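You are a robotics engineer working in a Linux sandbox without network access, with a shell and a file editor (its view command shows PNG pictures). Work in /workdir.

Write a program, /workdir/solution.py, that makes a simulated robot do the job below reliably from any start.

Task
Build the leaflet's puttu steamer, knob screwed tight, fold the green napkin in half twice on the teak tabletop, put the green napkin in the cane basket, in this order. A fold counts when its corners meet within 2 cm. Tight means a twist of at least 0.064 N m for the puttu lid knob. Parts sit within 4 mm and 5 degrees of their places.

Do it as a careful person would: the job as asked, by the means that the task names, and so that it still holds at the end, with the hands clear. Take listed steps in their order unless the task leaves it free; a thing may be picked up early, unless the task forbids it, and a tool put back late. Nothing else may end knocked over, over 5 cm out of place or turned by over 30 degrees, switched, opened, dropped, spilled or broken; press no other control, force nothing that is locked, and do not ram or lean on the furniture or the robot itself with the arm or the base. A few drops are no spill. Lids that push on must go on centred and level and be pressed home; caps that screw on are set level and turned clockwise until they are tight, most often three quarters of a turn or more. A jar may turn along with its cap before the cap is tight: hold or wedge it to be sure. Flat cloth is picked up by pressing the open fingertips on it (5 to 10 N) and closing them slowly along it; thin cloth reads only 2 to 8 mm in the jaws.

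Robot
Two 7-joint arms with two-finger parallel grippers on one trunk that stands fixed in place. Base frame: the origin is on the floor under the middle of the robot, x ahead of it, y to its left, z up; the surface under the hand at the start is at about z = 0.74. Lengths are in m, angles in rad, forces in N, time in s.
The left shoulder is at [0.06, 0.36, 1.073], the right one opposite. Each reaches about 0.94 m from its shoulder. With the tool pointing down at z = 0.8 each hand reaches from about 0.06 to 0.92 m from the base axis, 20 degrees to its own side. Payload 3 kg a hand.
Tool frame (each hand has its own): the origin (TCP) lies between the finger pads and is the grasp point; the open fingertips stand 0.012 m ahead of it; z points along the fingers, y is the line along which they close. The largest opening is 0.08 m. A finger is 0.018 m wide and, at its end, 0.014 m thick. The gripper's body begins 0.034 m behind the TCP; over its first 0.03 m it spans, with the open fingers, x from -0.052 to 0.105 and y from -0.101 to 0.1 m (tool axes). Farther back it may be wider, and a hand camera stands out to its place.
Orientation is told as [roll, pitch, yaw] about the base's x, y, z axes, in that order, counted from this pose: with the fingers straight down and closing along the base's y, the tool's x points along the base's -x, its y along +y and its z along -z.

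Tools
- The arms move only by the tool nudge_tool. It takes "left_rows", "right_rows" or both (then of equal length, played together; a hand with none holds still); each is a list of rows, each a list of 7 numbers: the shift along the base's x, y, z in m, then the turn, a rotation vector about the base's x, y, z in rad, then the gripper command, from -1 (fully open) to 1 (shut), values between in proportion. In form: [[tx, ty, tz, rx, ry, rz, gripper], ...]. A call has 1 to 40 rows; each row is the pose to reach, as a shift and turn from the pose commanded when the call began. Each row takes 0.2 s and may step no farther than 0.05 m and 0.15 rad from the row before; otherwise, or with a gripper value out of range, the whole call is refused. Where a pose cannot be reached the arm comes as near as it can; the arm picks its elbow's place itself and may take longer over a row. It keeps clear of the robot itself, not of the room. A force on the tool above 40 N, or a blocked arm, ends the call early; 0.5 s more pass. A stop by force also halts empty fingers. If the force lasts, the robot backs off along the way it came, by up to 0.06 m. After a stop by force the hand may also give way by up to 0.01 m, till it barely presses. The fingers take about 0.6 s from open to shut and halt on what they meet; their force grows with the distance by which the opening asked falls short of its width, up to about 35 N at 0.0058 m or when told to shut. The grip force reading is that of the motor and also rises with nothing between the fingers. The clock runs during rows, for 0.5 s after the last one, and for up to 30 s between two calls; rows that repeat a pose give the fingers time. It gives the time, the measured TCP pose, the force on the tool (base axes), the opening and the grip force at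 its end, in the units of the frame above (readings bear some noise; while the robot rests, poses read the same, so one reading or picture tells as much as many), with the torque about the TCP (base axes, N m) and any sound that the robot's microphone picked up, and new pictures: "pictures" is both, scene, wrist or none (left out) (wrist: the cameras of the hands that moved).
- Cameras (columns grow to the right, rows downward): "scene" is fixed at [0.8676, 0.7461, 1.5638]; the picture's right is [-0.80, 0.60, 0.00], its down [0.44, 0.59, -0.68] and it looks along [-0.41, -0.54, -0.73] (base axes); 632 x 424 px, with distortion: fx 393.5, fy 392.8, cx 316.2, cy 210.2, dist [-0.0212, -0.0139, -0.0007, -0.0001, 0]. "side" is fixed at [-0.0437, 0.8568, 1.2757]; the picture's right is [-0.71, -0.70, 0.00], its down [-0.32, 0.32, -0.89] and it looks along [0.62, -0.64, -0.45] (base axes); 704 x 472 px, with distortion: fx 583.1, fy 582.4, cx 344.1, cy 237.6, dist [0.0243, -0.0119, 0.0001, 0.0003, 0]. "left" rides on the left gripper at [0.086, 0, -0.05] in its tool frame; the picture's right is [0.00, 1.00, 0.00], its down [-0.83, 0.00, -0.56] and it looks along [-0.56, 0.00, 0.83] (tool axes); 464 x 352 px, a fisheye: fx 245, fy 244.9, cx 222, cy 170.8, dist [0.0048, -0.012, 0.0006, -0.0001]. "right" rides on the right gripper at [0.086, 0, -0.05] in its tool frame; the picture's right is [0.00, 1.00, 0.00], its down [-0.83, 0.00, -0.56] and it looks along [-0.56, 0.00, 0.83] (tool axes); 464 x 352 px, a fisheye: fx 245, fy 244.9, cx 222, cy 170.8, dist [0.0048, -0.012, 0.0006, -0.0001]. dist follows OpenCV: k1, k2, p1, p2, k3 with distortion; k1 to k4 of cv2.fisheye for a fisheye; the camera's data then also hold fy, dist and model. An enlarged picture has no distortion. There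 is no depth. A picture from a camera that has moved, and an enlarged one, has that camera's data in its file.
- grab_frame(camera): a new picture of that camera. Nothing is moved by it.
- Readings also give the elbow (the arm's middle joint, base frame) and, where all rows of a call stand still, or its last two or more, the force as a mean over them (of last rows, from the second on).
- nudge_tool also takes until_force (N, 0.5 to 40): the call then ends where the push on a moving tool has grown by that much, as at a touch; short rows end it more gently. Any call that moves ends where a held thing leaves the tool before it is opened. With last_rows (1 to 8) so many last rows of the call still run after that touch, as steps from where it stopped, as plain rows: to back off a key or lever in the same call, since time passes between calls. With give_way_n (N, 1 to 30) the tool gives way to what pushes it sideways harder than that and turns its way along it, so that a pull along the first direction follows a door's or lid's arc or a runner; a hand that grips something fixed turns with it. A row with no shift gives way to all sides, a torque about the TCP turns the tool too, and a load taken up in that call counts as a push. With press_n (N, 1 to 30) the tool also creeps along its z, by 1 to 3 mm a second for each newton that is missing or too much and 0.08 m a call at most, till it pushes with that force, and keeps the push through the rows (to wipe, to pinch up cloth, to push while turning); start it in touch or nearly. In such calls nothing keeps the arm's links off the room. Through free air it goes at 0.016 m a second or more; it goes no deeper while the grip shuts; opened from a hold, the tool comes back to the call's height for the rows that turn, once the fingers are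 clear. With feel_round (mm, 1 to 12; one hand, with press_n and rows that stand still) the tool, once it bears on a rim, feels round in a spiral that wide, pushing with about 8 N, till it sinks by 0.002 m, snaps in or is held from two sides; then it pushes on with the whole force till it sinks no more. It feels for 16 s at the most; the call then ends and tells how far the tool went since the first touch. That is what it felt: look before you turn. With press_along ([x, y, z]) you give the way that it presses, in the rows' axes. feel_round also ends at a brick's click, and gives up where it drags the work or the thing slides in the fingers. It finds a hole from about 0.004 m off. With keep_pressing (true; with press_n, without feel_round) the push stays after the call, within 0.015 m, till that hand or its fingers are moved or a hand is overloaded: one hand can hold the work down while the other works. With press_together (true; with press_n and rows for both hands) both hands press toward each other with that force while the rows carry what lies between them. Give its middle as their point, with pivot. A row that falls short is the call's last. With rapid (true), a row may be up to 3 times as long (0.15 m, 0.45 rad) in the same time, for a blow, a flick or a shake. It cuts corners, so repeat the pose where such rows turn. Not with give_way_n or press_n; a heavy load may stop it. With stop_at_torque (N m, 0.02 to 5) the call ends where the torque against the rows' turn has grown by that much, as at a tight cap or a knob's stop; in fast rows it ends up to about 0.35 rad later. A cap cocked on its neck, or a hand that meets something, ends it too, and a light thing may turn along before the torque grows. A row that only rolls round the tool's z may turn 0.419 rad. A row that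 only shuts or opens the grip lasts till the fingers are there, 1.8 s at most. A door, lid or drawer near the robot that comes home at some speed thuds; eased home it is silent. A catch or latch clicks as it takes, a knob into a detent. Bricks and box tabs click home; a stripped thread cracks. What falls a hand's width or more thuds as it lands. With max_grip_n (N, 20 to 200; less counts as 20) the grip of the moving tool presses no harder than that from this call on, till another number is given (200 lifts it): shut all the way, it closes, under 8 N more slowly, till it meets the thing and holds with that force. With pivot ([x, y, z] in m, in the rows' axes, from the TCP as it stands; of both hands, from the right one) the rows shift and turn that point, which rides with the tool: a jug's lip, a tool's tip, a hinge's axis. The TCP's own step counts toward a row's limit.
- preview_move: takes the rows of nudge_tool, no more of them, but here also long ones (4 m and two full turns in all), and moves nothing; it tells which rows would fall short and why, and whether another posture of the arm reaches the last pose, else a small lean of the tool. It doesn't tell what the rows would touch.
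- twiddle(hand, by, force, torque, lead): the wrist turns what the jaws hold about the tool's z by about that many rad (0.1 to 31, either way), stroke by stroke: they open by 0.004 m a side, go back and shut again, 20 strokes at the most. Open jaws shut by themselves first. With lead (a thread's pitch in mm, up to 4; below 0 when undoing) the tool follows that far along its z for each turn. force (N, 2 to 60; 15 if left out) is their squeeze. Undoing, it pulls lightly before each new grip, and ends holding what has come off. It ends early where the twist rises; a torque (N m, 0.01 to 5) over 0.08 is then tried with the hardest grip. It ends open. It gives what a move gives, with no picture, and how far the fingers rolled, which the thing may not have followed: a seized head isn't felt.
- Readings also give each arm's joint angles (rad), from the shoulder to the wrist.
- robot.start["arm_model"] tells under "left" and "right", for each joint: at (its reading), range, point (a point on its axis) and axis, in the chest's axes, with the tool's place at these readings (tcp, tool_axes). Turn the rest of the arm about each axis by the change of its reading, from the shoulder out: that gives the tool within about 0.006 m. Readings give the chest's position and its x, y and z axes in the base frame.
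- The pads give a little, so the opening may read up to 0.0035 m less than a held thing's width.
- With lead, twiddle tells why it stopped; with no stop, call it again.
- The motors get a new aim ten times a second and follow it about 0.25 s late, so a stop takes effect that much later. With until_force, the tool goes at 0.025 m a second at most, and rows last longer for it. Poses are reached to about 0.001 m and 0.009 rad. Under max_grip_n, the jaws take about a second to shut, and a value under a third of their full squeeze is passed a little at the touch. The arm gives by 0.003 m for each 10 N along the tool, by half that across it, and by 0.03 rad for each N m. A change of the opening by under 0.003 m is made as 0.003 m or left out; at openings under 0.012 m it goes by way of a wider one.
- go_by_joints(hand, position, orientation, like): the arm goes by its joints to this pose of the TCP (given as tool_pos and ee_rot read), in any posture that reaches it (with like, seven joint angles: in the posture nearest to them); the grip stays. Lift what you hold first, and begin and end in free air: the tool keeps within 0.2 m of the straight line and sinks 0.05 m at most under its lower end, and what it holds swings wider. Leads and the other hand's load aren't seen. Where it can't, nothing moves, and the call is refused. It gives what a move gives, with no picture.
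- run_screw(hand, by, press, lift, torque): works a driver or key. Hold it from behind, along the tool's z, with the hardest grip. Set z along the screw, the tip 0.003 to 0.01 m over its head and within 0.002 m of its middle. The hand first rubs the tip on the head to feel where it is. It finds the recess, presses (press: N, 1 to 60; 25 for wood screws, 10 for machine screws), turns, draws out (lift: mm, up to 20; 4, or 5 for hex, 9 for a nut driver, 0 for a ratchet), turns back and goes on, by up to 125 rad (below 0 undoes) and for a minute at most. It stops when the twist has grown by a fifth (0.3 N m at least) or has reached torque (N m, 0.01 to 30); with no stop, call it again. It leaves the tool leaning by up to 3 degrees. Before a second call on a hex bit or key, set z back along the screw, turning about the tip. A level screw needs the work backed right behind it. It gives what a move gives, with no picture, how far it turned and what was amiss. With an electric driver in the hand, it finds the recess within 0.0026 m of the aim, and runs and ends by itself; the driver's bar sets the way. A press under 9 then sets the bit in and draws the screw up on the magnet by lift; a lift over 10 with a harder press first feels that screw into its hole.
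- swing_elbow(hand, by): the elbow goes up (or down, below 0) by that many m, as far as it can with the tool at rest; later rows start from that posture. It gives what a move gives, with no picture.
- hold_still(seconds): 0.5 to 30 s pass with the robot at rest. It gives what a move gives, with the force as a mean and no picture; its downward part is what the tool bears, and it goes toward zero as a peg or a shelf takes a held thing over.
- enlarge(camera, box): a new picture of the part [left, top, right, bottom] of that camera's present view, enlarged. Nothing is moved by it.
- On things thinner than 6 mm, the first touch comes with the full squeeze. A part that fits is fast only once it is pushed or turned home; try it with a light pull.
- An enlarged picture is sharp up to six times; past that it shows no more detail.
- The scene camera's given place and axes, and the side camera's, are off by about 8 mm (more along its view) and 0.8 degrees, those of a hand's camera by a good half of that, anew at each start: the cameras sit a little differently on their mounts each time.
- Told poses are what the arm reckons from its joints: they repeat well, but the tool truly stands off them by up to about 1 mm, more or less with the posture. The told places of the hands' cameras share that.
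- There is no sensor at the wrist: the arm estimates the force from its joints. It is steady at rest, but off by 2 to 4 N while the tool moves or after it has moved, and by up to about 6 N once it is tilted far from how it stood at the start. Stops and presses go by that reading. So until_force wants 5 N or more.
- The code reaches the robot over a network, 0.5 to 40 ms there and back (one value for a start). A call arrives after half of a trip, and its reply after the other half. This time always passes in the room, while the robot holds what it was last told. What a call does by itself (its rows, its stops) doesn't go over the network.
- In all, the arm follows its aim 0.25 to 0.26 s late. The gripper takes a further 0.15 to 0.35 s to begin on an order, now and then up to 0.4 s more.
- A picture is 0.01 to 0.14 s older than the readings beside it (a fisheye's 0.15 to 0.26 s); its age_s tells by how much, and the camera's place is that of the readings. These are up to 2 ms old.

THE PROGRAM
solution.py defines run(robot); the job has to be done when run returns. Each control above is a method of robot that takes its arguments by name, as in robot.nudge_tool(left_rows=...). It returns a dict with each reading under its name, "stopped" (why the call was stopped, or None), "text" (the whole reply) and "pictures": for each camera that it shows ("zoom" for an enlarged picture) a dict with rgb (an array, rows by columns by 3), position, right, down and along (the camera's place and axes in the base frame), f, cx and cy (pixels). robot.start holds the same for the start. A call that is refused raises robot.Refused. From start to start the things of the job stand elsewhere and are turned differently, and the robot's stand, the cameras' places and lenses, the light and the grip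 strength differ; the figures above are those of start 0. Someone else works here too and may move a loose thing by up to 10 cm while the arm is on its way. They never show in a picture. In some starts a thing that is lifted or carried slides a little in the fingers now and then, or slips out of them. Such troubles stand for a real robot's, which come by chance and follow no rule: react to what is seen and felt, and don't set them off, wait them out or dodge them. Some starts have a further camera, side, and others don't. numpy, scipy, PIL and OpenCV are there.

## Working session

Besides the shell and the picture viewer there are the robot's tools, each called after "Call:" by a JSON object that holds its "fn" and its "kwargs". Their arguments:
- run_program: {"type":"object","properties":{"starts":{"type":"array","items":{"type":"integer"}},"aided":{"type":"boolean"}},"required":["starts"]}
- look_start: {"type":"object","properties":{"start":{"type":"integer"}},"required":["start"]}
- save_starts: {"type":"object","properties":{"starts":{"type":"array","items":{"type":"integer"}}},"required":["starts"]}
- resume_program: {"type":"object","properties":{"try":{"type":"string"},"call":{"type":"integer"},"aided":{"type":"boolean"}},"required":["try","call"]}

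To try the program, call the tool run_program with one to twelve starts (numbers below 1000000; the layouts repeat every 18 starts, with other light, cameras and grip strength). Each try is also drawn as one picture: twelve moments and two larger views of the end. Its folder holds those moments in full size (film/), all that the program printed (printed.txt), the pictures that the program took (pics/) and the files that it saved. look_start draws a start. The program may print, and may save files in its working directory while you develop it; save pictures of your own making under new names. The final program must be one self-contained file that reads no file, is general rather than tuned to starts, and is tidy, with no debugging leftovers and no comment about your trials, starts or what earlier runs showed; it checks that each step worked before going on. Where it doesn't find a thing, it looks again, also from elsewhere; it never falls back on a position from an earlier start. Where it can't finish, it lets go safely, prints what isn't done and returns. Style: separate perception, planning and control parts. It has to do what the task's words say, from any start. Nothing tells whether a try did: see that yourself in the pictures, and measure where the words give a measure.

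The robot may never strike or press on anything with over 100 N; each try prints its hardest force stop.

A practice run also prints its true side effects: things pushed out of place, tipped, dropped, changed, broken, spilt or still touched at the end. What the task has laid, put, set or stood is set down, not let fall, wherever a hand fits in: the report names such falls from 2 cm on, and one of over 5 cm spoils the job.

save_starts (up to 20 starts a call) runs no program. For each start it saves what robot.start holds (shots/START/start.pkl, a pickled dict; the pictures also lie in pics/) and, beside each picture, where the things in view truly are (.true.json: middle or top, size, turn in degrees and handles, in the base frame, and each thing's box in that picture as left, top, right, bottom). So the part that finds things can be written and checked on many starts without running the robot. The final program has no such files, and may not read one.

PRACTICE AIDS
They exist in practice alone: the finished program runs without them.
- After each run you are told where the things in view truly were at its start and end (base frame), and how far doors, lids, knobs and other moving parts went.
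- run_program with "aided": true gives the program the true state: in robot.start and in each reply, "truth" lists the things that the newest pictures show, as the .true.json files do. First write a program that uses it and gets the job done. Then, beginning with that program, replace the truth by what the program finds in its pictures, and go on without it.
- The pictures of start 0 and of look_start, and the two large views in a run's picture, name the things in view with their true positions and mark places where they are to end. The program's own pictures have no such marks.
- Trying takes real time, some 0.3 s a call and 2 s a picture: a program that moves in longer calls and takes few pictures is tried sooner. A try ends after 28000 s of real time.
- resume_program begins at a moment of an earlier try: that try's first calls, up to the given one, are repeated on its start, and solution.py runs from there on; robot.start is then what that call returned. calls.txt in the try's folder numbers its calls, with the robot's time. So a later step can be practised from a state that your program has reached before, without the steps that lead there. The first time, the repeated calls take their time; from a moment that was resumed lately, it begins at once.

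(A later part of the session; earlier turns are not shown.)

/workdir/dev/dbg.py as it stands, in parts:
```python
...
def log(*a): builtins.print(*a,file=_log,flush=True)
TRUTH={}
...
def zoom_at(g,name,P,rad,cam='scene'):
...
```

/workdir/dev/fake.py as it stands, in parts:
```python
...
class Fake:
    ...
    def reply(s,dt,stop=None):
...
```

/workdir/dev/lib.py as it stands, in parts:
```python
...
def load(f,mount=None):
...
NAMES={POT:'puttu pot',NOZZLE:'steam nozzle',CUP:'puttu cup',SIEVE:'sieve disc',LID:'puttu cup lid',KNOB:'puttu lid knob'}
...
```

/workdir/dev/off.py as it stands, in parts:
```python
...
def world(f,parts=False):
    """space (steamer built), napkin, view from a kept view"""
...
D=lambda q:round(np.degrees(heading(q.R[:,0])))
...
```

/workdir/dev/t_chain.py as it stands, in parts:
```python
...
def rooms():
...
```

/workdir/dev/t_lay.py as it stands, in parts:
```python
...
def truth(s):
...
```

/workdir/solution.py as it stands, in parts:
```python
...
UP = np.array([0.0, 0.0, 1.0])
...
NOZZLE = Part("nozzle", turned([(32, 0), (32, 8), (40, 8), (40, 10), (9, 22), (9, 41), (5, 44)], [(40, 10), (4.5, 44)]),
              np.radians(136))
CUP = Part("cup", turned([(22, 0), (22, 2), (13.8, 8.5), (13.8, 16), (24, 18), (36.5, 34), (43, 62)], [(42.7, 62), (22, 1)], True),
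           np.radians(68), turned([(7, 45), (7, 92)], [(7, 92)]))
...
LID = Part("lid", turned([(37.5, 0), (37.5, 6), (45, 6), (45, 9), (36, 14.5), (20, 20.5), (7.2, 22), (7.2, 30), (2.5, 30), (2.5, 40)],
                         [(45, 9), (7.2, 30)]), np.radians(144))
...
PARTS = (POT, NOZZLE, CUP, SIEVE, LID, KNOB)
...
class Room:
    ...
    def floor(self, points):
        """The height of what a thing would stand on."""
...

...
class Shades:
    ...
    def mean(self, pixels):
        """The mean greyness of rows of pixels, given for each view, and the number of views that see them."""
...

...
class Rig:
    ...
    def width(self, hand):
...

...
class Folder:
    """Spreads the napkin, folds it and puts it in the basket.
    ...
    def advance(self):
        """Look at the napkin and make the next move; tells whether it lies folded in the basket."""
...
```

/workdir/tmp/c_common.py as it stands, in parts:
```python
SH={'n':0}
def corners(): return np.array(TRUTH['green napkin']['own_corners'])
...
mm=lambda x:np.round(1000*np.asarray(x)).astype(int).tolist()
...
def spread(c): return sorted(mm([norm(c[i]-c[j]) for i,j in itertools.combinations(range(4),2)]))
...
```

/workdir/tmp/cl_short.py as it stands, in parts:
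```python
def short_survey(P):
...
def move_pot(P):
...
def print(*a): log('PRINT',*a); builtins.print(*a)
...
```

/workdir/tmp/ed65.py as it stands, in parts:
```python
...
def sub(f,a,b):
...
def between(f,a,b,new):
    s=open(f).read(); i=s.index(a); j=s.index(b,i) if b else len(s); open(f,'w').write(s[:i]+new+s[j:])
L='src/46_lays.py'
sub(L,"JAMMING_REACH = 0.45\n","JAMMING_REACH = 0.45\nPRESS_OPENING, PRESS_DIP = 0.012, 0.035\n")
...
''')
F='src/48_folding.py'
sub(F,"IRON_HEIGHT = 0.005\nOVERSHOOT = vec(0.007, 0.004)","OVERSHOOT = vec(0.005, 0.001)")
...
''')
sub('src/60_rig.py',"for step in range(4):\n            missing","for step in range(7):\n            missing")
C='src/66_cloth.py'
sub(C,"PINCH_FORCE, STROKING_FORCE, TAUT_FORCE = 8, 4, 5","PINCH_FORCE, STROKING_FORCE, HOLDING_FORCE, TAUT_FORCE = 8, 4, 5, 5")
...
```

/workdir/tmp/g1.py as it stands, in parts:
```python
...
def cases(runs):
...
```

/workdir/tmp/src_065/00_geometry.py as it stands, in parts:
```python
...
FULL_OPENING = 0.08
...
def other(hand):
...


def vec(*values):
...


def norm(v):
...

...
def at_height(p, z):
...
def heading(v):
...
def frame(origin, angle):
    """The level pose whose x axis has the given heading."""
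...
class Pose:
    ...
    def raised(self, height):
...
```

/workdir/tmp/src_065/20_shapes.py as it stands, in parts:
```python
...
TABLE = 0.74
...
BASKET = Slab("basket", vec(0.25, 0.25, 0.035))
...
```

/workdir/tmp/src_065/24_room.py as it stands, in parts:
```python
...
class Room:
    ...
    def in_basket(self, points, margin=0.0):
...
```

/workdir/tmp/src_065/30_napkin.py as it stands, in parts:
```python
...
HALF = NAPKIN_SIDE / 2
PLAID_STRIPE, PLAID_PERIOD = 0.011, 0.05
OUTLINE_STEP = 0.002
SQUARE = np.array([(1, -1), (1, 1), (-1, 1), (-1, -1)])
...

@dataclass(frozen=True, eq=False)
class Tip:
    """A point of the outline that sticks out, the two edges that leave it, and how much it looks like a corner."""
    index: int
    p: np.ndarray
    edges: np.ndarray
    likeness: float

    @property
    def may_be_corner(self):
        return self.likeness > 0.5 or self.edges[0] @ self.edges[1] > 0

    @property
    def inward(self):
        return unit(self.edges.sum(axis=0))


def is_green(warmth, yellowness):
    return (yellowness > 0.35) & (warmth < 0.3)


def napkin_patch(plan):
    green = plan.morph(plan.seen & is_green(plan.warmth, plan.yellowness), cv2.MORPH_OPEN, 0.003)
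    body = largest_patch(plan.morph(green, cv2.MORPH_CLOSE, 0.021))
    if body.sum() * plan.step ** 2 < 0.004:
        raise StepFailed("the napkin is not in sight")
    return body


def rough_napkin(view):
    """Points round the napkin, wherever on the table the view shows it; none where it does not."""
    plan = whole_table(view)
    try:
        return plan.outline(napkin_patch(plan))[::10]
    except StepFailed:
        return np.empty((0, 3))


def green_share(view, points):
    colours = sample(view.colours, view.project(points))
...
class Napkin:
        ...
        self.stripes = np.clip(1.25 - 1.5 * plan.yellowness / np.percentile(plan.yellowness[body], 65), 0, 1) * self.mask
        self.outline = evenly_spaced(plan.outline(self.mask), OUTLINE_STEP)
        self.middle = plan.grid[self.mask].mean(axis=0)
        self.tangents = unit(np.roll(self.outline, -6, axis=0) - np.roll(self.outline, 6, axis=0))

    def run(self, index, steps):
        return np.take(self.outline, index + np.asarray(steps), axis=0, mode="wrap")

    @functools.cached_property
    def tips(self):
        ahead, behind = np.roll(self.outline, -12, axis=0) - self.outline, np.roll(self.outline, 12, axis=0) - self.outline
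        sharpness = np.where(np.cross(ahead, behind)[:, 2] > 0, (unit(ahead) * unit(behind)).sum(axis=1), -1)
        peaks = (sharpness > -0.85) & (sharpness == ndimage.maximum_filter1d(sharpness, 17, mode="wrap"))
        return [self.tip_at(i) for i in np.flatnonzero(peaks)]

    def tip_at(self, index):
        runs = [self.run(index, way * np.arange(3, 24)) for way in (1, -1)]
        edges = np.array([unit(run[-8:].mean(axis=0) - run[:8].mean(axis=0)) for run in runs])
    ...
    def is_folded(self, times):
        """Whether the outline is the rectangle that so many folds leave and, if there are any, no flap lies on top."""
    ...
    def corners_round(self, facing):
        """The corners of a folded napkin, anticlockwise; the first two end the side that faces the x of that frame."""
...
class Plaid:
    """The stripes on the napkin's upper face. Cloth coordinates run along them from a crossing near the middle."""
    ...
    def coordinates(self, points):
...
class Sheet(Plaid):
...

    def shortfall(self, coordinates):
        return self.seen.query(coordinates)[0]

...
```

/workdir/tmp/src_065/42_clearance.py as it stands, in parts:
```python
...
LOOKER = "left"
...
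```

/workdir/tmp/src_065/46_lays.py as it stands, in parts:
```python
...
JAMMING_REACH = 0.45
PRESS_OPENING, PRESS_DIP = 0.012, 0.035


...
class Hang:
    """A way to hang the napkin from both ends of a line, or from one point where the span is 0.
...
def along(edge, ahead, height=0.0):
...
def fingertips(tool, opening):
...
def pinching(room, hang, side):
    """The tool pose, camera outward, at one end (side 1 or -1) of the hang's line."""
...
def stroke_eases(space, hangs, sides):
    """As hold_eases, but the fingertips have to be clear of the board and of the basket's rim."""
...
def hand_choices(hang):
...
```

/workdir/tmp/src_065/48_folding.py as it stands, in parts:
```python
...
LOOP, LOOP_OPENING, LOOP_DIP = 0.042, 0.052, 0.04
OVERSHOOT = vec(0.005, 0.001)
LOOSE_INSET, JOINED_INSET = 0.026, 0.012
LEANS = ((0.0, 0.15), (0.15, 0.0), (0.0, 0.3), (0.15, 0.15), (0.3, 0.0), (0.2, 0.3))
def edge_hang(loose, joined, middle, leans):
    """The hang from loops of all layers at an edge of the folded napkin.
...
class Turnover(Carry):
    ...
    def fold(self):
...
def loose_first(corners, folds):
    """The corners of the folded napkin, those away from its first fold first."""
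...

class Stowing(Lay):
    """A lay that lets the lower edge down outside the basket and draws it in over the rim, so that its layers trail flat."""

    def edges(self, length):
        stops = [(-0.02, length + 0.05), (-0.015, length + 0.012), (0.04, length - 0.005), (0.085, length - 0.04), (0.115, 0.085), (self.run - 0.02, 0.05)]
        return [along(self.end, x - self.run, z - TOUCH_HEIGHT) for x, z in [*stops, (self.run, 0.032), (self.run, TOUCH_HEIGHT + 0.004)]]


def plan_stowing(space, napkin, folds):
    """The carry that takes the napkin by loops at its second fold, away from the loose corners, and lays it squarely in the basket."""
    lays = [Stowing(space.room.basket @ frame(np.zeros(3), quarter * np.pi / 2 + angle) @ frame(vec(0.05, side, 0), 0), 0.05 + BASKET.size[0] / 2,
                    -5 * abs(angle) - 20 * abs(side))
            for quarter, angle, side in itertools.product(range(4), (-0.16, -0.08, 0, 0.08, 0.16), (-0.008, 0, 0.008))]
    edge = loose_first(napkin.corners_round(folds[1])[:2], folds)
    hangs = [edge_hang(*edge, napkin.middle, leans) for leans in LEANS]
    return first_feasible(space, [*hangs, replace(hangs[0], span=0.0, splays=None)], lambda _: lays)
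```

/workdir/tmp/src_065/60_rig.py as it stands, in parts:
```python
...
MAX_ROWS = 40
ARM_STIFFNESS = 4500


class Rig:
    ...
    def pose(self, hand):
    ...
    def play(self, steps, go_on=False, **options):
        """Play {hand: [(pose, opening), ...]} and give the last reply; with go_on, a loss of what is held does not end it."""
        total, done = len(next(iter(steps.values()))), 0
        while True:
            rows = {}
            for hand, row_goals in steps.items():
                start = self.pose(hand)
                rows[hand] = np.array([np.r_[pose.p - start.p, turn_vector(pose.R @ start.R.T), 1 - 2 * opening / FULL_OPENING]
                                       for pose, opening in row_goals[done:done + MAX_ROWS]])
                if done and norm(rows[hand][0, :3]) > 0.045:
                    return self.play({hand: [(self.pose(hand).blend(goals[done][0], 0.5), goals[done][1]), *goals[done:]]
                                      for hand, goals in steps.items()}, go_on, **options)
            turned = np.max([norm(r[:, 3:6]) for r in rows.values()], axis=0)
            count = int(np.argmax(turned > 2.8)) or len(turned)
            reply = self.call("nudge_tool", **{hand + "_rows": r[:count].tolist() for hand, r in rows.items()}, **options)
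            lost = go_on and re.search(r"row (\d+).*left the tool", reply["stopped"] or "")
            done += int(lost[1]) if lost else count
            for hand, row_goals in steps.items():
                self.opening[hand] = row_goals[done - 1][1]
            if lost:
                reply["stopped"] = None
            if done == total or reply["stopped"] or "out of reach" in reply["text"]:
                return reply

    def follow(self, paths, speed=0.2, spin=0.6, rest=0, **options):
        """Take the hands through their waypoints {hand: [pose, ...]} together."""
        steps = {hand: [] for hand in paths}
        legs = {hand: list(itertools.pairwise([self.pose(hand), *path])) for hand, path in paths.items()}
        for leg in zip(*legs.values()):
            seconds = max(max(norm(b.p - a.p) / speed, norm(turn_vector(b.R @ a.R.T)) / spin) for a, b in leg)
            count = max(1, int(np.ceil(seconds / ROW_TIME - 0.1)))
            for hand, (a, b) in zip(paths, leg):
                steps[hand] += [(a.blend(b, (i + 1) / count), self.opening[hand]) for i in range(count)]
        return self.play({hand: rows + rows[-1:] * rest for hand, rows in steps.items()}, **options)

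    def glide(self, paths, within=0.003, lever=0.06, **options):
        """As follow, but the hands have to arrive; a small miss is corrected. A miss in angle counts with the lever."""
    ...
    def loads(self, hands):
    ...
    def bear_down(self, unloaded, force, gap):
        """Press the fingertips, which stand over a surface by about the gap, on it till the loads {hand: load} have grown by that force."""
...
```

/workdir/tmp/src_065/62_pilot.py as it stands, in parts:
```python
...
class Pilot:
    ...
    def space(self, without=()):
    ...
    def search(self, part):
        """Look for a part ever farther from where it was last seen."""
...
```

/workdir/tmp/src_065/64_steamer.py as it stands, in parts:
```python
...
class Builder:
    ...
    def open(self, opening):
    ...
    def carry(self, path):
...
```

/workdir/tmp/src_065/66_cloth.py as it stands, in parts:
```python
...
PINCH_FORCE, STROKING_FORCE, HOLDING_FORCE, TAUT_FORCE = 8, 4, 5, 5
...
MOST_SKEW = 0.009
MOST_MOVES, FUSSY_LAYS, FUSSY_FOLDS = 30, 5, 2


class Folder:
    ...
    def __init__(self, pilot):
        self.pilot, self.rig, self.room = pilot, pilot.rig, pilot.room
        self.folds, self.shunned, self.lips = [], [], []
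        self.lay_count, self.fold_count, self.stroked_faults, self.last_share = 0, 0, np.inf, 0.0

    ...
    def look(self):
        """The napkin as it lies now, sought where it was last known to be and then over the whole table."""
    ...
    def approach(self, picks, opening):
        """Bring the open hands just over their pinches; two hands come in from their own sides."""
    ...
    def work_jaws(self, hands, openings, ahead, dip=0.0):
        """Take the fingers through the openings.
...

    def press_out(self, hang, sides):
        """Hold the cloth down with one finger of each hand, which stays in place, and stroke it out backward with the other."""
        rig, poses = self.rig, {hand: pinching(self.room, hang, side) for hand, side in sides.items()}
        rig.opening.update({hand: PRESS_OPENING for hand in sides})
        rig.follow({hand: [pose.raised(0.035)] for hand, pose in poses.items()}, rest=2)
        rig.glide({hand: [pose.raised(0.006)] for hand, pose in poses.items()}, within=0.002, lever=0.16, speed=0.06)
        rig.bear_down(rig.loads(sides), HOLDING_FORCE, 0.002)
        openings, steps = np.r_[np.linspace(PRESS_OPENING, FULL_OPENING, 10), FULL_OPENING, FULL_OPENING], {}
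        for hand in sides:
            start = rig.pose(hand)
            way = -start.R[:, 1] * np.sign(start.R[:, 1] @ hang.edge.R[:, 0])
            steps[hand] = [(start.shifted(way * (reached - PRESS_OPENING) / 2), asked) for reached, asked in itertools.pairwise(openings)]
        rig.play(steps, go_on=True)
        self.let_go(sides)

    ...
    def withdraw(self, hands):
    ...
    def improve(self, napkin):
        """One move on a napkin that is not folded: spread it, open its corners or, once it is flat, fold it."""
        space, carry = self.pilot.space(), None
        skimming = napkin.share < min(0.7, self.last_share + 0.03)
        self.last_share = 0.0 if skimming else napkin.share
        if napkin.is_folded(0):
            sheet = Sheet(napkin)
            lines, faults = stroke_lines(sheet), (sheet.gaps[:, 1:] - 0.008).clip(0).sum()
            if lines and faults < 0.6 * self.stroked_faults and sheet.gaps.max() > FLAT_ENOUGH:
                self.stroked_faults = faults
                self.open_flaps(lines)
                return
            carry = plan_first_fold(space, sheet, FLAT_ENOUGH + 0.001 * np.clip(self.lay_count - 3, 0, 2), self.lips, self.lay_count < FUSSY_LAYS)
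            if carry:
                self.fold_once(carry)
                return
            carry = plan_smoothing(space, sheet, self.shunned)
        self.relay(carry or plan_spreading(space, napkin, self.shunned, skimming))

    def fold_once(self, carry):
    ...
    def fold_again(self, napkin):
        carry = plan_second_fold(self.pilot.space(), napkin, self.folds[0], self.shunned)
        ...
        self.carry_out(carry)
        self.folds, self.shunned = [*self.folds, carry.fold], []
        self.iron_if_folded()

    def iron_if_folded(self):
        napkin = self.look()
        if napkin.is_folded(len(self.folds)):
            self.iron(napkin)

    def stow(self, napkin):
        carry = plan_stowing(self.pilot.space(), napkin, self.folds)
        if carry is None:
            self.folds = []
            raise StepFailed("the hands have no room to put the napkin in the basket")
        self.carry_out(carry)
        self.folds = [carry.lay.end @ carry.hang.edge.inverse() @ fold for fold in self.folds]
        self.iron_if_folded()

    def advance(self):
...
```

View /workdir/tmp/a.png

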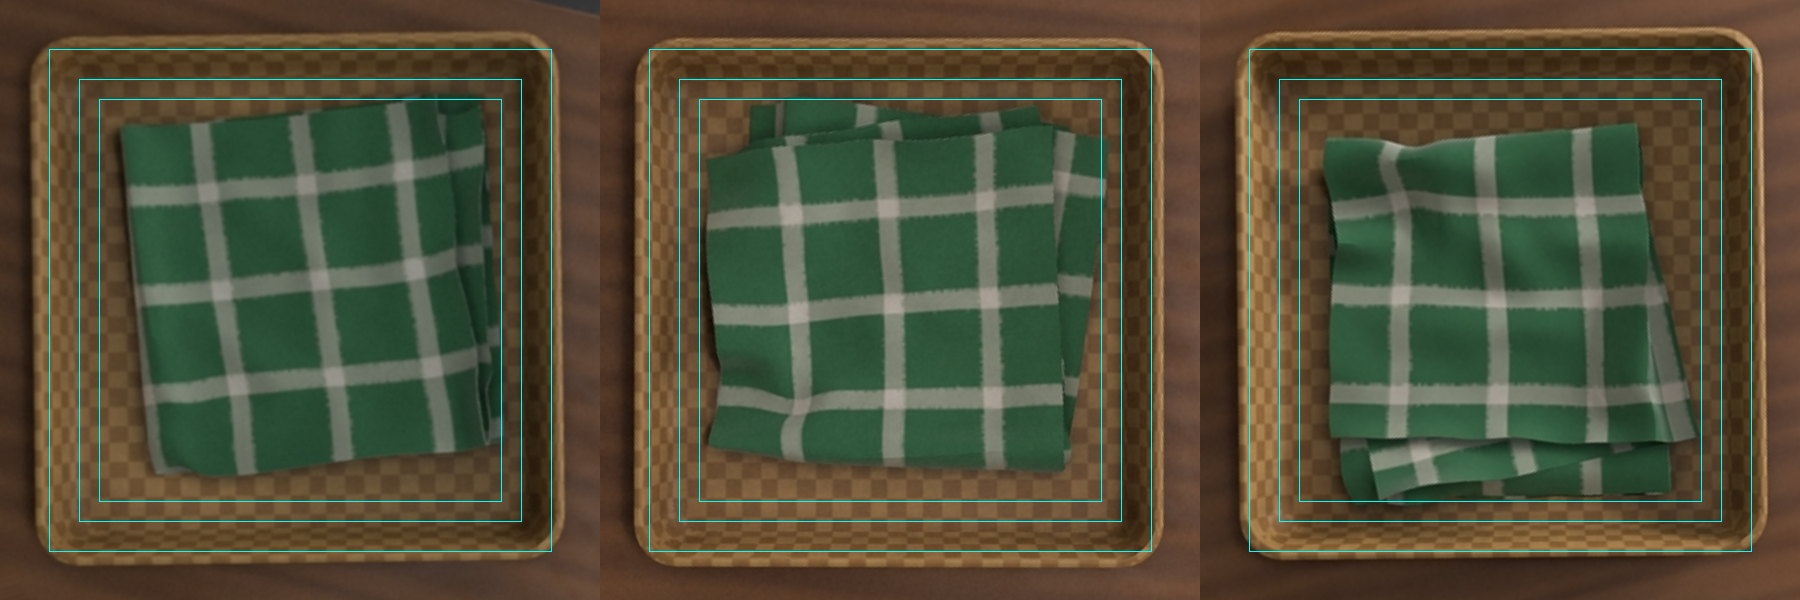

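```bash
cd /workdir; cat > tmp/ed66.py <<'E'
exec(open('tmp/ed65.py').read().split("L='src")[0])
N='src/30_napkin.py'; F='src/48_folding.py'; C='src/66_cloth.py'; R='src/60_rig.py'; L='src/46_lays.py'
sub(N,"PLAID_STRIPE, PLAID_PERIOD = 0.011, 0.05\n","PLAID_STRIPE, PLAID_PERIOD, PLAID_MARGIN = 0.011, 0.05, 0.03\n")
sub(N,'''    @functools.cached_property
    def broken_share(self):''','''    def axis_toward(self, direction):
        """The one of the four ways along the stripes that is nearest to the direction."""
        local = direction @ self.frame.R
        return self.frame.R @ (np.sign(local) * (np.abs(local) == np.abs(local).max()))

    def set_back(self, corner, outward, sideways, margin):
        """How far a hem of the top layer lies inside a corner of the outline; the margin is that between the hem and its stripe."""
        reach = self.coordinates(corner - 0.02 * (outward + sideways)) @ (outward @ self.frame.R)[:2] + 0.02
        return (reach - margin + 0.007) % PLAID_PERIOD - 0.007

    @functools.cached_property
    def broken_share(self):''')
sub(N,'''    def shortfall(self, coordinates):''','''    def margin(self, outward):
        """The distance between the hem that faces that way and the stripe beside it."""
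        return PLAID_MARGIN + self.centre @ (self.axis_toward(outward) @ self.frame.R)[:2]

    def shortfall(self, coordinates):''')
sub(F,"OVERSHOOT = vec(0.005, 0.001)\n","OVERSHOOT = vec(-0.007, 0.001)\nLIP_LOSSES, FAIR_SET_BACKS = vec(0.004, 0.002), vec(0.01, 0.013)\nSTOWING_DIP, STOWING_REACH = 0.022, 0.054\n")
sub(F,'''class Stowing(Lay):''','''@dataclass(frozen=True, eq=False)
class LooseCorner:
    """The corner of the twice-folded napkin where its own corners meet.

    The outward directions lead away from the second fold and from the first; the top layer lies back along them by the set-backs.
    """
    p: np.ndarray
    outward: np.ndarray
    set_backs: np.ndarray

    @classmethod
    def of(cls, napkin, folds, margins):
        """The margins are those of the hems that lay ahead, to the left and to the right when the first fold was made."""
        p, plaid = loose_first(napkin.corners_round(folds[1])[2:], folds)[0], Plaid(napkin)
        outward = np.array([plaid.axis_toward(-fold.R[:, 0]) for fold in folds[::-1]])
        top_margins = vec(margins[1 if folds[1].R[:, 0] @ folds[0].R[:, 1] > 0 else 2], margins[0]) - LIP_LOSSES
        return cls(p, outward, vec(*(plaid.set_back(p, outward[k], outward[1 - k], top_margins[k]) for k in (0, 1))))


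def plan_evening(space, corner):
    """The pull that draws the top layer out to the others while a finger holds those down: its hang, its hand {hand: side} and its length."""
    ranked = []
    for k in np.flatnonzero(corner.set_backs > FAIR_SET_BACKS):
        for hold, inset, angle, splay in itertools.product((0.006, 0.01, 0.014), (0.022, 0.04), (0.0, -0.25, 0.25), (0.0, -0.15, 0.15)):
            length = corner.set_backs[k] - hold
            pin = corner.p - hold * corner.outward[k] - (max(corner.set_backs[1 - k], 0) + inset) * corner.outward[1 - k]
            edge = frame(at_height(pin, TABLE), heading(corner.outward[k]) + angle)
            opening = min(length + 0.04, FULL_OPENING)
            hang = Hang(along(edge, -opening / 2), 0.0, 0.0, 0.0, opening=opening, dip=PULL_DIP, splays=(splay, splay))
            for sides in hand_choices(hang):
                tips = fingertips(pinching(space.room, hang, *sides.values()), opening)
                off_walls = space.room.in_basket(tips, -0.013).all() or not space.room.in_basket(tips).any()
                if length > 0.004 and off_walls and (ease := stroke_eases(space, [hang], sides)[0]) > 0.1:
                    merit = 100 * (length - FAIR_SET_BACKS[k]) + min(ease, 0.5) - abs(angle) - 2 * abs(splay) - 8 * inset + 0.1 * (LOOKER in sides)
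                    ranked.append((merit, hang, sides, length))
    return max(ranked, key=lambda entry: entry[0])[1:] if ranked else None


class Stowing(Lay):''')
sub(F,"frame(vec(0.05, side, 0), 0), 0.05 + BASKET.size[0] / 2,\n                    -5","frame(vec(STOWING_REACH, side, 0), 0),\n                    STOWING_REACH + BASKET.size[0] / 2, -5")
sub(F,"hangs = [edge_hang(*edge, napkin.middle, leans) for leans in LEANS]","hangs = [replace(edge_hang(*edge, napkin.middle, leans), dip=STOWING_DIP) for leans in LEANS]")
sub(L,"PRESS_OPENING, PRESS_DIP = 0.012, 0.035\n","PRESS_OPENING, PRESS_DIP, PULL_DIP = 0.012, 0.035, 0.022\n")
sub(C,"MOST_MOVES, FUSSY_LAYS, FUSSY_FOLDS = 30, 5, 2\n","MOST_MOVES, MOST_PULLS, FUSSY_LAYS, FUSSY_FOLDS = 30, 3, 5, 2\n")
sub(C,"self.folds, self.shunned, self.lips = [], [], []","self.folds, self.shunned, self.lips, self.margins = [], [], [], []")
sub(C,'''    def press_out(self, hang, sides):
        """Hold the cloth down with one finger of each hand, which stays in place, and stroke it out backward with the other."""
        rig, poses = self.rig, {hand: pinching(self.room, hang, side) for hand, side in sides.items()}
        rig.opening.update({hand: PRESS_OPENING for hand in sides})
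        rig.follow({hand: [pose.raised(0.035)] for hand, pose in poses.items()}, rest=2)
        rig.glide({hand: [pose.raised(0.006)] for hand, pose in poses.items()}, within=0.002, lever=0.16, speed=0.06)
        rig.bear_down(rig.loads(sides), HOLDING_FORCE, 0.002)
''','''    def hold_down(self, hang, sides):
        """Set the fingertips lightly on the cloth."""
        rig, poses = self.rig, {hand: pinching(self.room, hang, side) for hand, side in sides.items()}
        rig.opening.update({hand: hang.opening for hand in sides})
        rig.follow({hand: [pose.raised(0.035)] for hand, pose in poses.items()}, rest=2)
        rig.glide({hand: [pose.raised(0.006)] for hand, pose in poses.items()}, within=0.002, lever=0.16, speed=0.06)
        rig.bear_down(rig.loads(sides), HOLDING_FORCE, 0.002)

    def pull_out(self, hang, sides, length):
        """Hold the lower layers down with the leading finger, which stays in place, and draw the top one toward it with the other."""
        self.approach({hand: pinching(self.room, hang, side) for hand, side in sides.items()}, hang.opening)
        try:
            self.hold_down(hang, sides)
            openings = np.linspace(hang.opening, hang.opening - length, int(length / 0.004) + 1)[1:]
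            self.work_jaws(sides, [*openings, openings[-1], openings[-1]], -hang.edge.R[:, 0])
        finally:
            self.withdraw(sides)

    def press_out(self, hang, sides):
        """Hold the cloth down with one finger of each hand, which stays in place, and stroke it out backward with the other."""
        rig = self.rig
        self.hold_down(hang, sides)
''')
sub(C,"                self.fold_once(carry)\n","                self.margins = [sheet.margin(carry.hang.edge.R @ way) for way in ((1, 0, 0), (0, 1, 0), (0, -1, 0))]\n                self.fold_once(carry)\n")
between(C,"        self.folds, self.shunned = [*self.folds, carry.fold], []\n","    def stow(self",'''        self.folds, self.shunned = [*self.folds, carry.fold], []
        self.even_out()

    def even_out(self):
        """Draw the top layer of the twice-folded napkin out until its corner lies on the others."""
        for _ in range(MOST_PULLS):
            napkin = self.look()
            pull = napkin.is_folded(2) and plan_evening(self.pilot.space(), LooseCorner.of(napkin, self.folds, self.margins))
            if not pull:
                return
            self.pull_out(*pull)

''')
sub(C,"for fold in self.folds]\n        self.iron_if_folded()\n","for fold in self.folds]\n        self.even_out()\n")
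sub(R,'''with go_on, a loss of what is held does not end it."""''','''with go_on, neither a loss of what is held nor a near miss ends it."""''')
between(R,"            lost = go_on and re.search(",'\n    def follow(','''            short = re.search(r"out of reach.*?row (\\d+)", reply["text"])
            cut = re.search(r"row (\\d+).*left the tool", reply["stopped"] or "") or (not reply["stopped"] and short)
            done += int(cut[1]) if go_on and cut else count
            for hand, row_goals in steps.items():
                self.opening[hand] = row_goals[done - 1][1]
            if go_on and cut:
                reply["stopped"] = None
            miss = max(norm(self.pose(hand).p - row_goals[done - 1][0].p) for hand, row_goals in steps.items())
            if done == total or reply["stopped"] or (short and not (go_on and miss < NEAR_MISS)):
                return reply
''')
sub(R,"ARM_STIFFNESS = 4500\n","ARM_STIFFNESS = 4500\nNEAR_MISS = 0.02\n")
E
python tmp/ed66.py; grep -h "out of reach" runs/06[45]*/log.txt | sed 's/.*nudge_tool//;s/[0-9][0-9.]*/N/g' | sort | uniq -c | sort -rn | head -8 | cut -c1-260; cat tmp/dry2.py
```

```text
     15  right hand out of reach, approached as far as the arm can: row N (row N: the arm is stretched; short by N m and N rad)
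      5  right hand out of reach, approached as far as the arm can: row N (row N: the arm would meet the other arm; short by N m and N rad)
      2  left hand out of reach, approached as far as the arm can: row N (row N: the arm would meet the other arm; short by N m and N rad)
      1  left hand out of reach, approached as far as the arm can: row N (row N: the arm is stretched; short by N m and N rad)
      1     raise StepFailed(f"a hand did not get to its place ({reply['stopped'] or 'out of reach'})")
s=open('/workdir/tmp/dry.py').read()
import sys
s=s.replace("['046_start145/n0%d'%i for i in (1,2,3,4,5,6)]","['%s/n%02d'%(sys.argv[1],int(i)) for i in sys.argv[2:]]").replace("range(6)","range(4)").replace("F=Folder(P);","F=Folder(P); F.lay_count=6; F.stroked_faults=0;")
s=s.replace("vars(P.room).update(vars(room_of(TRUTH)))","vars(P.room).update(vars(room_of(pickle.load(open('/workdir/tmp/rooms.pkl','rb'))[int(sys.argv[1].split('start')[1])%18])))")
exec(s)
```

```bash
cd /workdir; cat >> tmp/c_common.py <<'E'
_look2=Folder.look
def look2(F):
    N=_look2(F)
    if len(F.folds)==2 and N.is_folded(2) and 'green napkin' in TRUTH:
        K=LooseCorner.of(N,F.folds,F.margins); c=corners(); d=(K.p-c)@K.outward.T
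        log('   back',mm(K.set_backs),'true',*['%d(%d,%d,%d)'%(i,*mm(d[i]),mm(c[i,2]-F.room.floor(c[i]))-1) for i in range(4)],'xy',mm(norm((c[:,None]-c)[...,:2]).max()),'3d',mm(norm(c[:,None]-c).max()))
    return N
Folder.look=look2
_pull=Folder.pull_out
def pull(F,H,sides,length):
    try: _pull(F,H,sides,length)
    finally: log(' PULL',*sides,mm(length),'dir %.0f'%np.degrees(heading(H.edge.R[:,0])),'dip',H.dip,H.splays[0],*BD)
Folder.pull_out=pull
_lower=Folder.lower
def lower_(F,C,D):
    w=[F.rig.width(h) for h in C.sides]
    if SH['kind']=='stow': zoom_at(F.rig,SH['name']+'_h',np.mean([F.rig.pose(h).p for h in C.sides],axis=0)-UP*.08,.18)
    try: _lower(F,C,D)
    finally:
        if C.hang.pinned: log('  held',w,[F.rig.width(h) for h in C.sides])
Folder.lower=lower_
E
cat > tmp/e_c5.py <<'E'
KEEP=[False]
def seed(P): return int(os.getcwd().split('start')[-1])
@guarded
def run(P):
    global PULL_DIP,STOWING_DIP
    PULL_DIP=(0.014,0.028)[seed(P)//18%2]; log('dips',PULL_DIP,STOWING_DIP)
    short_survey(P); move_pot(P); F=Folder(P)
    for i in range(24):
        if time.time()-T0>(1500 if not F.folds else 2050): break
        try:
            if F.advance(): log('STOWED',spread(corners())); return
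        except StepFailed as e: print(e)
    F.look()
E
cat tmp/cl_short.py tmp/c_common.py tmp/e_c5.py | dev/exp.sh; python dev/lint.py solution.py | grep UNDEF; cat tmp/dry.py | head -50; cat > tmp/g3.py <<'E'
exec(open('/workdir/tmp/g1.py').read().split("if __name__")[0])
for name,n,F,f1,f2,bias,order in cases(sys.argv[1:]):
    S,N,v=world(F); folds=[frame(np.zeros(3),np.radians(x)) for x in (f1,f2)]; t=time.time()
    K=LooseCorner.of(N,folds,[.03+bias[0],.03+bias[1],.03-bias[1]]); c=np.array(v.truth['green napkin']['own_corners'])[order]
    p=plan_evening(S,K); print(name,n,mm(K.set_backs),mm((K.p-c[3])@K.outward.T),'B'*int(S.room.in_basket(N.middle)),p and (D(p[0].edge),p[1],mm(p[2]),p[0].splays[0]),'%.1fs'%(time.time()-t))
E
python tmp/g3.py 065; python - <<'E'
exec(open('/workdir/dev/lib.py').read())
R=pickle.load(open('/workdir/tmp/rooms.pkl','rb'))
for k in range(18):
    T=R[k]; b=T['cane basket']['centre'][1]
    print(k,[(S.name,round(T[NAMES[S]]['centre'][1]-b,2)) for S in sorted(PARTS,key=lambda S:T[NAMES[S]]['centre'][1]) if S in (CUP,NOZZLE,LID)])
E
```

```text
UNDEFINED SAVED in restore 3016
import os; os.makedirs('/workdir/tmp/dry',exist_ok=True); os.chdir('/workdir/tmp/dry')
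exec(open('/workdir/solution.py').read()); exec(open('/workdir/dev/fake.py').read())
src=open('/workdir/dev/lib.py').read(); exec(src[src.index('def vload'):])
src=open('/workdir/dev/t_lays.py').read(); exec(src[src.index('def room_of'):src.index('src=open')])
files=iter(['046_start145/n0%d'%i for i in (1,2,3,4,5,6)])
P=Pilot(Fake(9)); P.rig.ncall=0
def see(F,points):
    F.view=v=vload('/workdir/runs/%s.vw'%next(files)); TRUTH.update(v.truth); vars(P.room).update(vars(room_of(TRUTH))); N=nap(v,P.room); P.room.napkin=N.outline[::10]
    P.look(P.room.napkin,.07,(.52,.46),(1.5,1.35,1.2)); return N
Folder.see=see; P.room.napkin=np.ones((3,3)); find_basket=lambda v:P.room.basket
F=Folder(P); _c=green_share; green_share=lambda *a:_c(*a)*0
for i in range(6):
    try: print(F.advance())
    except StepFailed as e: print(e)
065:216 n07 [24, -2] [22, -1]  (164, {'left': -1}, 18, 0.0) 3.7s
065:216 n08 [23, -1] [21, -3]  (164, {'left': -1}, 17, 0.0) 3.6s
065:217 n07 [20, 0] [20, 3]  (-176, {'left': -1}, 14, 0.0) 3.5s
065:217 n08 [19, -1] [19, 0]  (-176, {'left': -1}, 13, 0.0) 3.2s
065:217 n09 [22, 2] [24, 4] B (110, {'left': 1}, 16, 0.0) 3.2s
065:217 n10 [22, 2] [22, 4] B (111, {'left': 1}, 16, 0.0) 3.3s
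065:219 n10 [21, -1] [23, -2]  (-169, {'left': 1}, 15, 0.0) 3.5s
065:219 n11 [20, -1] [23, -2]  (-169, {'left': 1}, 14, 0.0) 3.2s
065:220 n14 [11, 5] [0, 14]  (174, {'left': -1}, 5, 0.0) 1.0s
065:220 n15 [13, 5] [0, 13]  (174, {'left': -1}, 7, 0.0) 1.0s
065:221 n12 [28, -2] [29, 0]  (1, {'left': 1}, 22, 0.0) 3.3s
065:221 n13 [28, -2] [29, -1]  (1, {'left': 1}, 22, 0.0) 3.6s
065:221 n14 [4, 4] [35, -3] B None 0.1s
065:221 n15 [5, 4] [37, -3] B None 0.1s
065:222 n17 [5, 18] [1, 19]  (-83, {'left': 1}, 12, 0.0) 2.4s
065:222 n18 [3, 17] [-3, 18]  (-85, {'left': 1}, 11, 0.0) 2.3s
065:223 n15 [12, 1] [8, 13]  (180, {'left': -1}, 6, 0.0) 1.2s
065:223 n16 [13, 1] [5, 11]  (180, {'left': -1}, 7, 0.0) 1.2s
065:223 n17 [21, -1] [15, 32] B (-168, {'left': 1}, 15, 0.0) 3.9s
065:223 n18 [21, -1] [10, 26] B (-167, {'left': 1}, 15, 0.0) 3.8s
065:225 n08 [12, 13] [1, 16]  (173, {'left': -1}, 6, 0.0) 1.2s
065:225 n09 [13, 12] [1, 15]  (173, {'left': -1}, 7, 0.0) 1.2s
065:225 n10 [4, 42] [-6, 37] B (95, {'left': 1}, 28, 0.0) 1.2s
065:225 n11 [4, 42] [-5, 37] B (95, {'left': 1}, 28, 0.0) 1.1s
0 [('nozzle', 1.0), ('lid', 1.0), ('cup', 1.01)]
1 [('nozzle', 0.62), ('cup', 0.78), ('lid', 0.82)]
2 [('nozzle', 0.98), ('lid', 0.98), ('cup', 1.0)]
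3 [('nozzle', 0.57), ('cup', 0.78), ('lid', 0.82)]
4 [('nozzle', 0.63), ('lid', 0.76), ('cup', 0.84)]
5 [('nozzle', 0.56), ('cup', 0.76), ('lid', 0.77)]
6 [('nozzle', 0.53), ('lid', 0.76), ('cup', 0.77)]
7 [('nozzle', 0.5), ('lid', 0.72), ('cup', 0.75)]
8 [('nozzle', 0.53), ('lid', 0.77), ('cup', 0.85)]
9 [('nozzle', 0.61), ('cup', 0.76), ('lid', 0.8)]
10 [('nozzle', 0.61), ('lid', 0.77), ('cup', 0.78)]
11 [('nozzle', 0.5), ('lid', 0.69), ('cup', 0.72)]
12 [('nozzle', 0.62), ('lid', 0.69), ('cup', 0.82)]
13 [('nozzle', 0.54), ('lid', 0.77), ('cup', 0.78)]
14 [('nozzle', 0.58), ('lid', 0.79), ('cup', 0.84)]
15 [('nozzle', 0.59), ('lid', 0.75), ('cup', 0.76)]
16 [('nozzle', 0.61), ('cup', 0.83), ('lid', 0.84)]
17 [('nozzle', 0.58), ('lid', 0.81), ('cup', 0.9)]
```

```bash
cd /workdir; ls; wc -l src/*.py; cat tmp/e_c5.py; cat tmp/cl_short.py; cat tmp/c_common.py
```

```text
__pycache__
dev
pics
runs
shots
solution.py
src
start0
tmp
   119 src/00_geometry.py
   122 src/10_camera.py
   146 src/20_shapes.py
    90 src/22_fit.py
   277 src/24_room.py
   221 src/30_napkin.py
    54 src/40_kinematics.py
   184 src/42_clearance.py
   195 src/44_grasps.py
   282 src/46_lays.py
   143 src/47_spreading.py
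   228 src/48_folding.py
   121 src/60_rig.py
   145 src/62_pilot.py
   281 src/64_steamer.py
   326 src/66_cloth.py
    19 src/90_main.py
  2953 total
KEEP=[False]
def seed(P): return int(os.getcwd().split('start')[-1])
@guarded
def run(P):
    global PULL_DIP,STOWING_DIP
    PULL_DIP=(0.014,0.028)[seed(P)//18%2]; log('dips',PULL_DIP,STOWING_DIP)
    short_survey(P); move_pot(P); F=Folder(P)
    for i in range(24):
        if time.time()-T0>(1500 if not F.folds else 2050): break
        try:
            if F.advance(): log('STOWED',spread(corners())); return
        except StepFailed as e: print(e)
    F.look()
def short_survey(P):
    R=P.room; o=P.overlook()
    V=P.look_round(R.board @ (BOARD.corners * (1.15, 1.5, 1)), 0.02, (0.42, 0.38, 0.46), (1.2, 1.35, 1.05), 3)
    board=fit({BOARD:R.board},[o]+V,(.012,.008,.005,.003,.002,.0015),mount=P.mount)[BOARD]
    vars(R).update(vars(find_room(o)), board=board, napkin=rough_napkin(o)); R.parts={S:tpose(S) for S in PARTS}
    log('mount',P.mount.error*1000,'front',R.front)
def move_pot(P):
    g=P.rig; R=P.room; L='left'; site=building_site(P.space()); S=P.space([POT]); pot=R.parts[POT]
    ys=ALL_ROUND; a=[Pose(pot.p+UP*.091,pointing_down(y)) for y in ys]; b=[Pose(site+UP*.091,pointing_down(y)) for y in ys]
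    ea,eb=S.ease(L,a,.05)[0],S.ease(L,b,.05)[0]; i=np.argmax(np.minimum(ea,eb))
    g.jaws([L],.01); P.travel(L,a[i].raised(.06)); g.move(L,a[i],speed=.08); g.jaws([L],.03,.04,.05,.08)
    g.move(L,a[i].raised(.15)); g.move(L,b[i].raised(.15)); g.move(L,b[i].raised(.015)); g.follow({L:[b[i].raised(-.015)]},until_force=6)
    g.jaws([L],.015); g.move(L,b[i].raised(.12)); g.jaws([L],.08)
    R.parts[POT]=Pose(site,np.eye(3))
def print(*a): log('PRINT',*a); builtins.print(*a)
KEEP=[False]
def seed(P): return int(os.getcwd().split('start')[-1])
SH={'n':0}
def corners(): return np.array(TRUTH['green napkin']['own_corners'])
def snap(g):
    g.call('grab_frame',camera='scene'); return corners()
mm=lambda x:np.round(1000*np.asarray(x)).astype(int).tolist()
def wrist(g,name,hands=HANDS,box=(110,90,340,350)):
    for h in hands: cv2.imwrite(name+h[0]+'.png',g.call('enlarge',camera=h,box=list(box))['pictures']['zoom']['rgb'][:,:,::-1])
def spread(c): return sorted(mm([norm(c[i]-c[j]) for i,j in itertools.combinations(range(4),2)]))
_look=Folder.look
def look(F):
    KEEP[0]=False; N=_look(F); SH['n']+=1; name=SH['name']='n%02d'%SH['n']; SH['N']=N; SH['view']=F.view; keep(name,F.view); extra=''
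    c=corners() if 'green napkin' in TRUTH else None
    if N.is_folded(0) and c is not None:
        S=Sheet(N); ideal=S.place(SQUARE*HALF); k=[int(np.argmin(norm(c-p))) for p in ideal]
        extra='sheet '+' '.join('%d:s%.0f/d%.0f/z%.0f'%(k[i],1000*s,1000*norm(level(c[k[i]]-ideal[i])),1000*(c[k[i],2]-F.room.floor(c[k[i]]))-1) for i,s in sorted(enumerate(S.shortfall(SQUARE*HALF)),key=lambda e:k[e[0]]))+' hems %s'%mm(S.gaps[:,1:-1].max(axis=1))
    elif (F.folds or SH.get('kind') in('fold','turn','stow')) and c is not None: extra='d %s z %s'%(spread(c),mm(c[:,2]-.741))
    cv2.imwrite(name+'.png',draw_nap(N,F.view,TRUTH))
    if F.folds or SH.get('kind')=='fold': zoom_at(F.rig,name+'_s',N.middle,.24 if len(F.folds)<2 else .14)
    log('LOOK',name,'%.2f'%N.share,'f%d'%len(F.folds),int(N.is_folded(len(F.folds))),mm(bounding_rectangle(N.outline)[1]),extra,'#%d'%F.rig.ncall,'t%.0f'%F.rig.readings['time'],'real %.0f'%(time.time()-T0)); return N
Folder.look=look
_co=Folder.carry_out
def carry_out(F,C):
    name=SH['name']; H=C.hang; im=draw_nap(SH['N'],SH['view'],TRUTH,list(H.points)); D=lambda q:np.degrees(heading(q.R[:,0]))
    kind='turn' if isinstance(C,Turnover) else 'stow' if H.pinned else 'fold' if H.length<.2 else 'one' if not H.span else 'thru' if H.slack>.041 else 'hem'
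    SH['kind']=kind; kind+='P'*C.lay.plough+'F'*H.flipped+'S'*(H.opening==SKIM_OPENING)
    log(' PLAN',kind,'span %.3f'%H.span,'%.0f>%.0f'%(D(H.edge),D(C.lay.end)),mm(C.lay.end.p[:2]-[F.room.front,0]),'run %.2f'%C.lay.run,H.splays or '',''.join(h[0] for h in C.sides))
    cv2.putText(im,'%s %.0f>%.0f'%(kind,D(H.edge),D(C.lay.end)),(90,im.shape[0]-8),0,.8,(255,255,255),2); cv2.imwrite(name+'.png',im)
    _co(F,C)
Folder.carry_out=carry_out
_stroke=Folder.open_flaps
def stroke(F,lines):
    im=draw_nap(SH['N'],SH['view'],TRUTH); I=lambda p:tuple(np.round(SH['N'].plan.cells(np.array(p))).astype(int)); ok=[]
    for l in lines:
        s=plan_stroke(F.pilot.space(),l,'left'); ok.append(s[0][0] if s else '-'); cv2.arrowedLine(im,I(l[0]),I(l[1]),(255,255,0) if s else (0,0,255),1)
    cv2.imwrite(SH['name']+'.png',im); log(' STROKE',''.join(ok)); _stroke(F,lines)
Folder.open_flaps=stroke
_iron=Folder.iron
def iron(F,N):
    log(' IRON'); _iron(F,N)
Folder.iron=iron
_bd=Rig.bear_down; BD=[]
def bd(g,unl,force,gap):
    n=g.ncall; _bd(g,unl,force,gap); BD[:]=[g.ncall-n,[round(1000*(g.pose(h).p[2]-TABLE)) for h in unl],[round(g.force(h)[2]-u) for h,u in unl.items()]]
Rig.bear_down=bd
_po=Folder.press_out
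def po(F,H,sides):
    _po(F,H,sides); log('  press',''.join(h[0] for h in sides),*BD)
Folder.press_out=po
_skew=skew
def skew(N,f):
    r=_skew(N,f); log('  skew',mm(r)); return r
_taut=Folder.draw_taut
def taut(s,c):
    r=_taut(s,c); log('  taut %.3f -> %.3f'%(c.hang.span,r)); return r
Folder.draw_taut=taut
_pinch=Folder.pinch
def pinch(s,c):
    try: _pinch(s,c)
    finally: log('  pinch',[s.rig.width(h) for h in c.sides],'z',[round(1000*float(s.rig.pose(h).p[2]-c.picks[h].p[2]),1) for h in c.sides],'#%d'%s.rig.ncall)
Folder.pinch=pinch
_brush=Folder.brush_out
def brush(s,hands,ahead):
    p=s.rig.pose(hands[0]).p; _brush(s,hands,ahead); log('  brush %.3f open %.3f'%((s.rig.pose(hands[0]).p-p)@ahead,s.rig.opening[hands[0]]))
Folder.brush_out=brush
_share=green_share
def green_share(v,p):
    r=_share(v,p); log('  covered %.2f'%r); return r
_look2=Folder.look
def look2(F):
    N=_look2(F)
    if len(F.folds)==2 and N.is_folded(2) and 'green napkin' in TRUTH:
        K=LooseCorner.of(N,F.folds,F.margins); c=corners(); d=(K.p-c)@K.outward.T
        log('   back',mm(K.set_backs),'true',*['%d(%d,%d,%d)'%(i,*mm(d[i]),mm(c[i,2]-F.room.floor(c[i]))-1) for i in range(4)],'xy',mm(norm((c[:,None]-c)[...,:2]).max()),'3d',mm(norm(c[:,None]-c).max()))
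    return N
Folder.look=look2
_pull=Folder.pull_out
def pull(F,H,sides,length):
    try: _pull(F,H,sides,length)
    finally: log(' PULL',*sides,mm(length),'dir %.0f'%np.degrees(heading(H.edge.R[:,0])),'dip',H.dip,H.splays[0],*BD)
Folder.pull_out=pull
_lower=Folder.lower
def lower_(F,C,D):
    w=[F.rig.width(h) for h in C.sides]
    if SH['kind']=='stow': zoom_at(F.rig,SH['name']+'_h',np.mean([F.rig.pose(h).p for h in C.sides],axis=0)-UP*.08,.18)
    try: _lower(F,C,D)
    finally:
        if C.hang.pinned: log('  held',w,[F.rig.width(h) for h in C.sides])
Folder.lower=lower_
```

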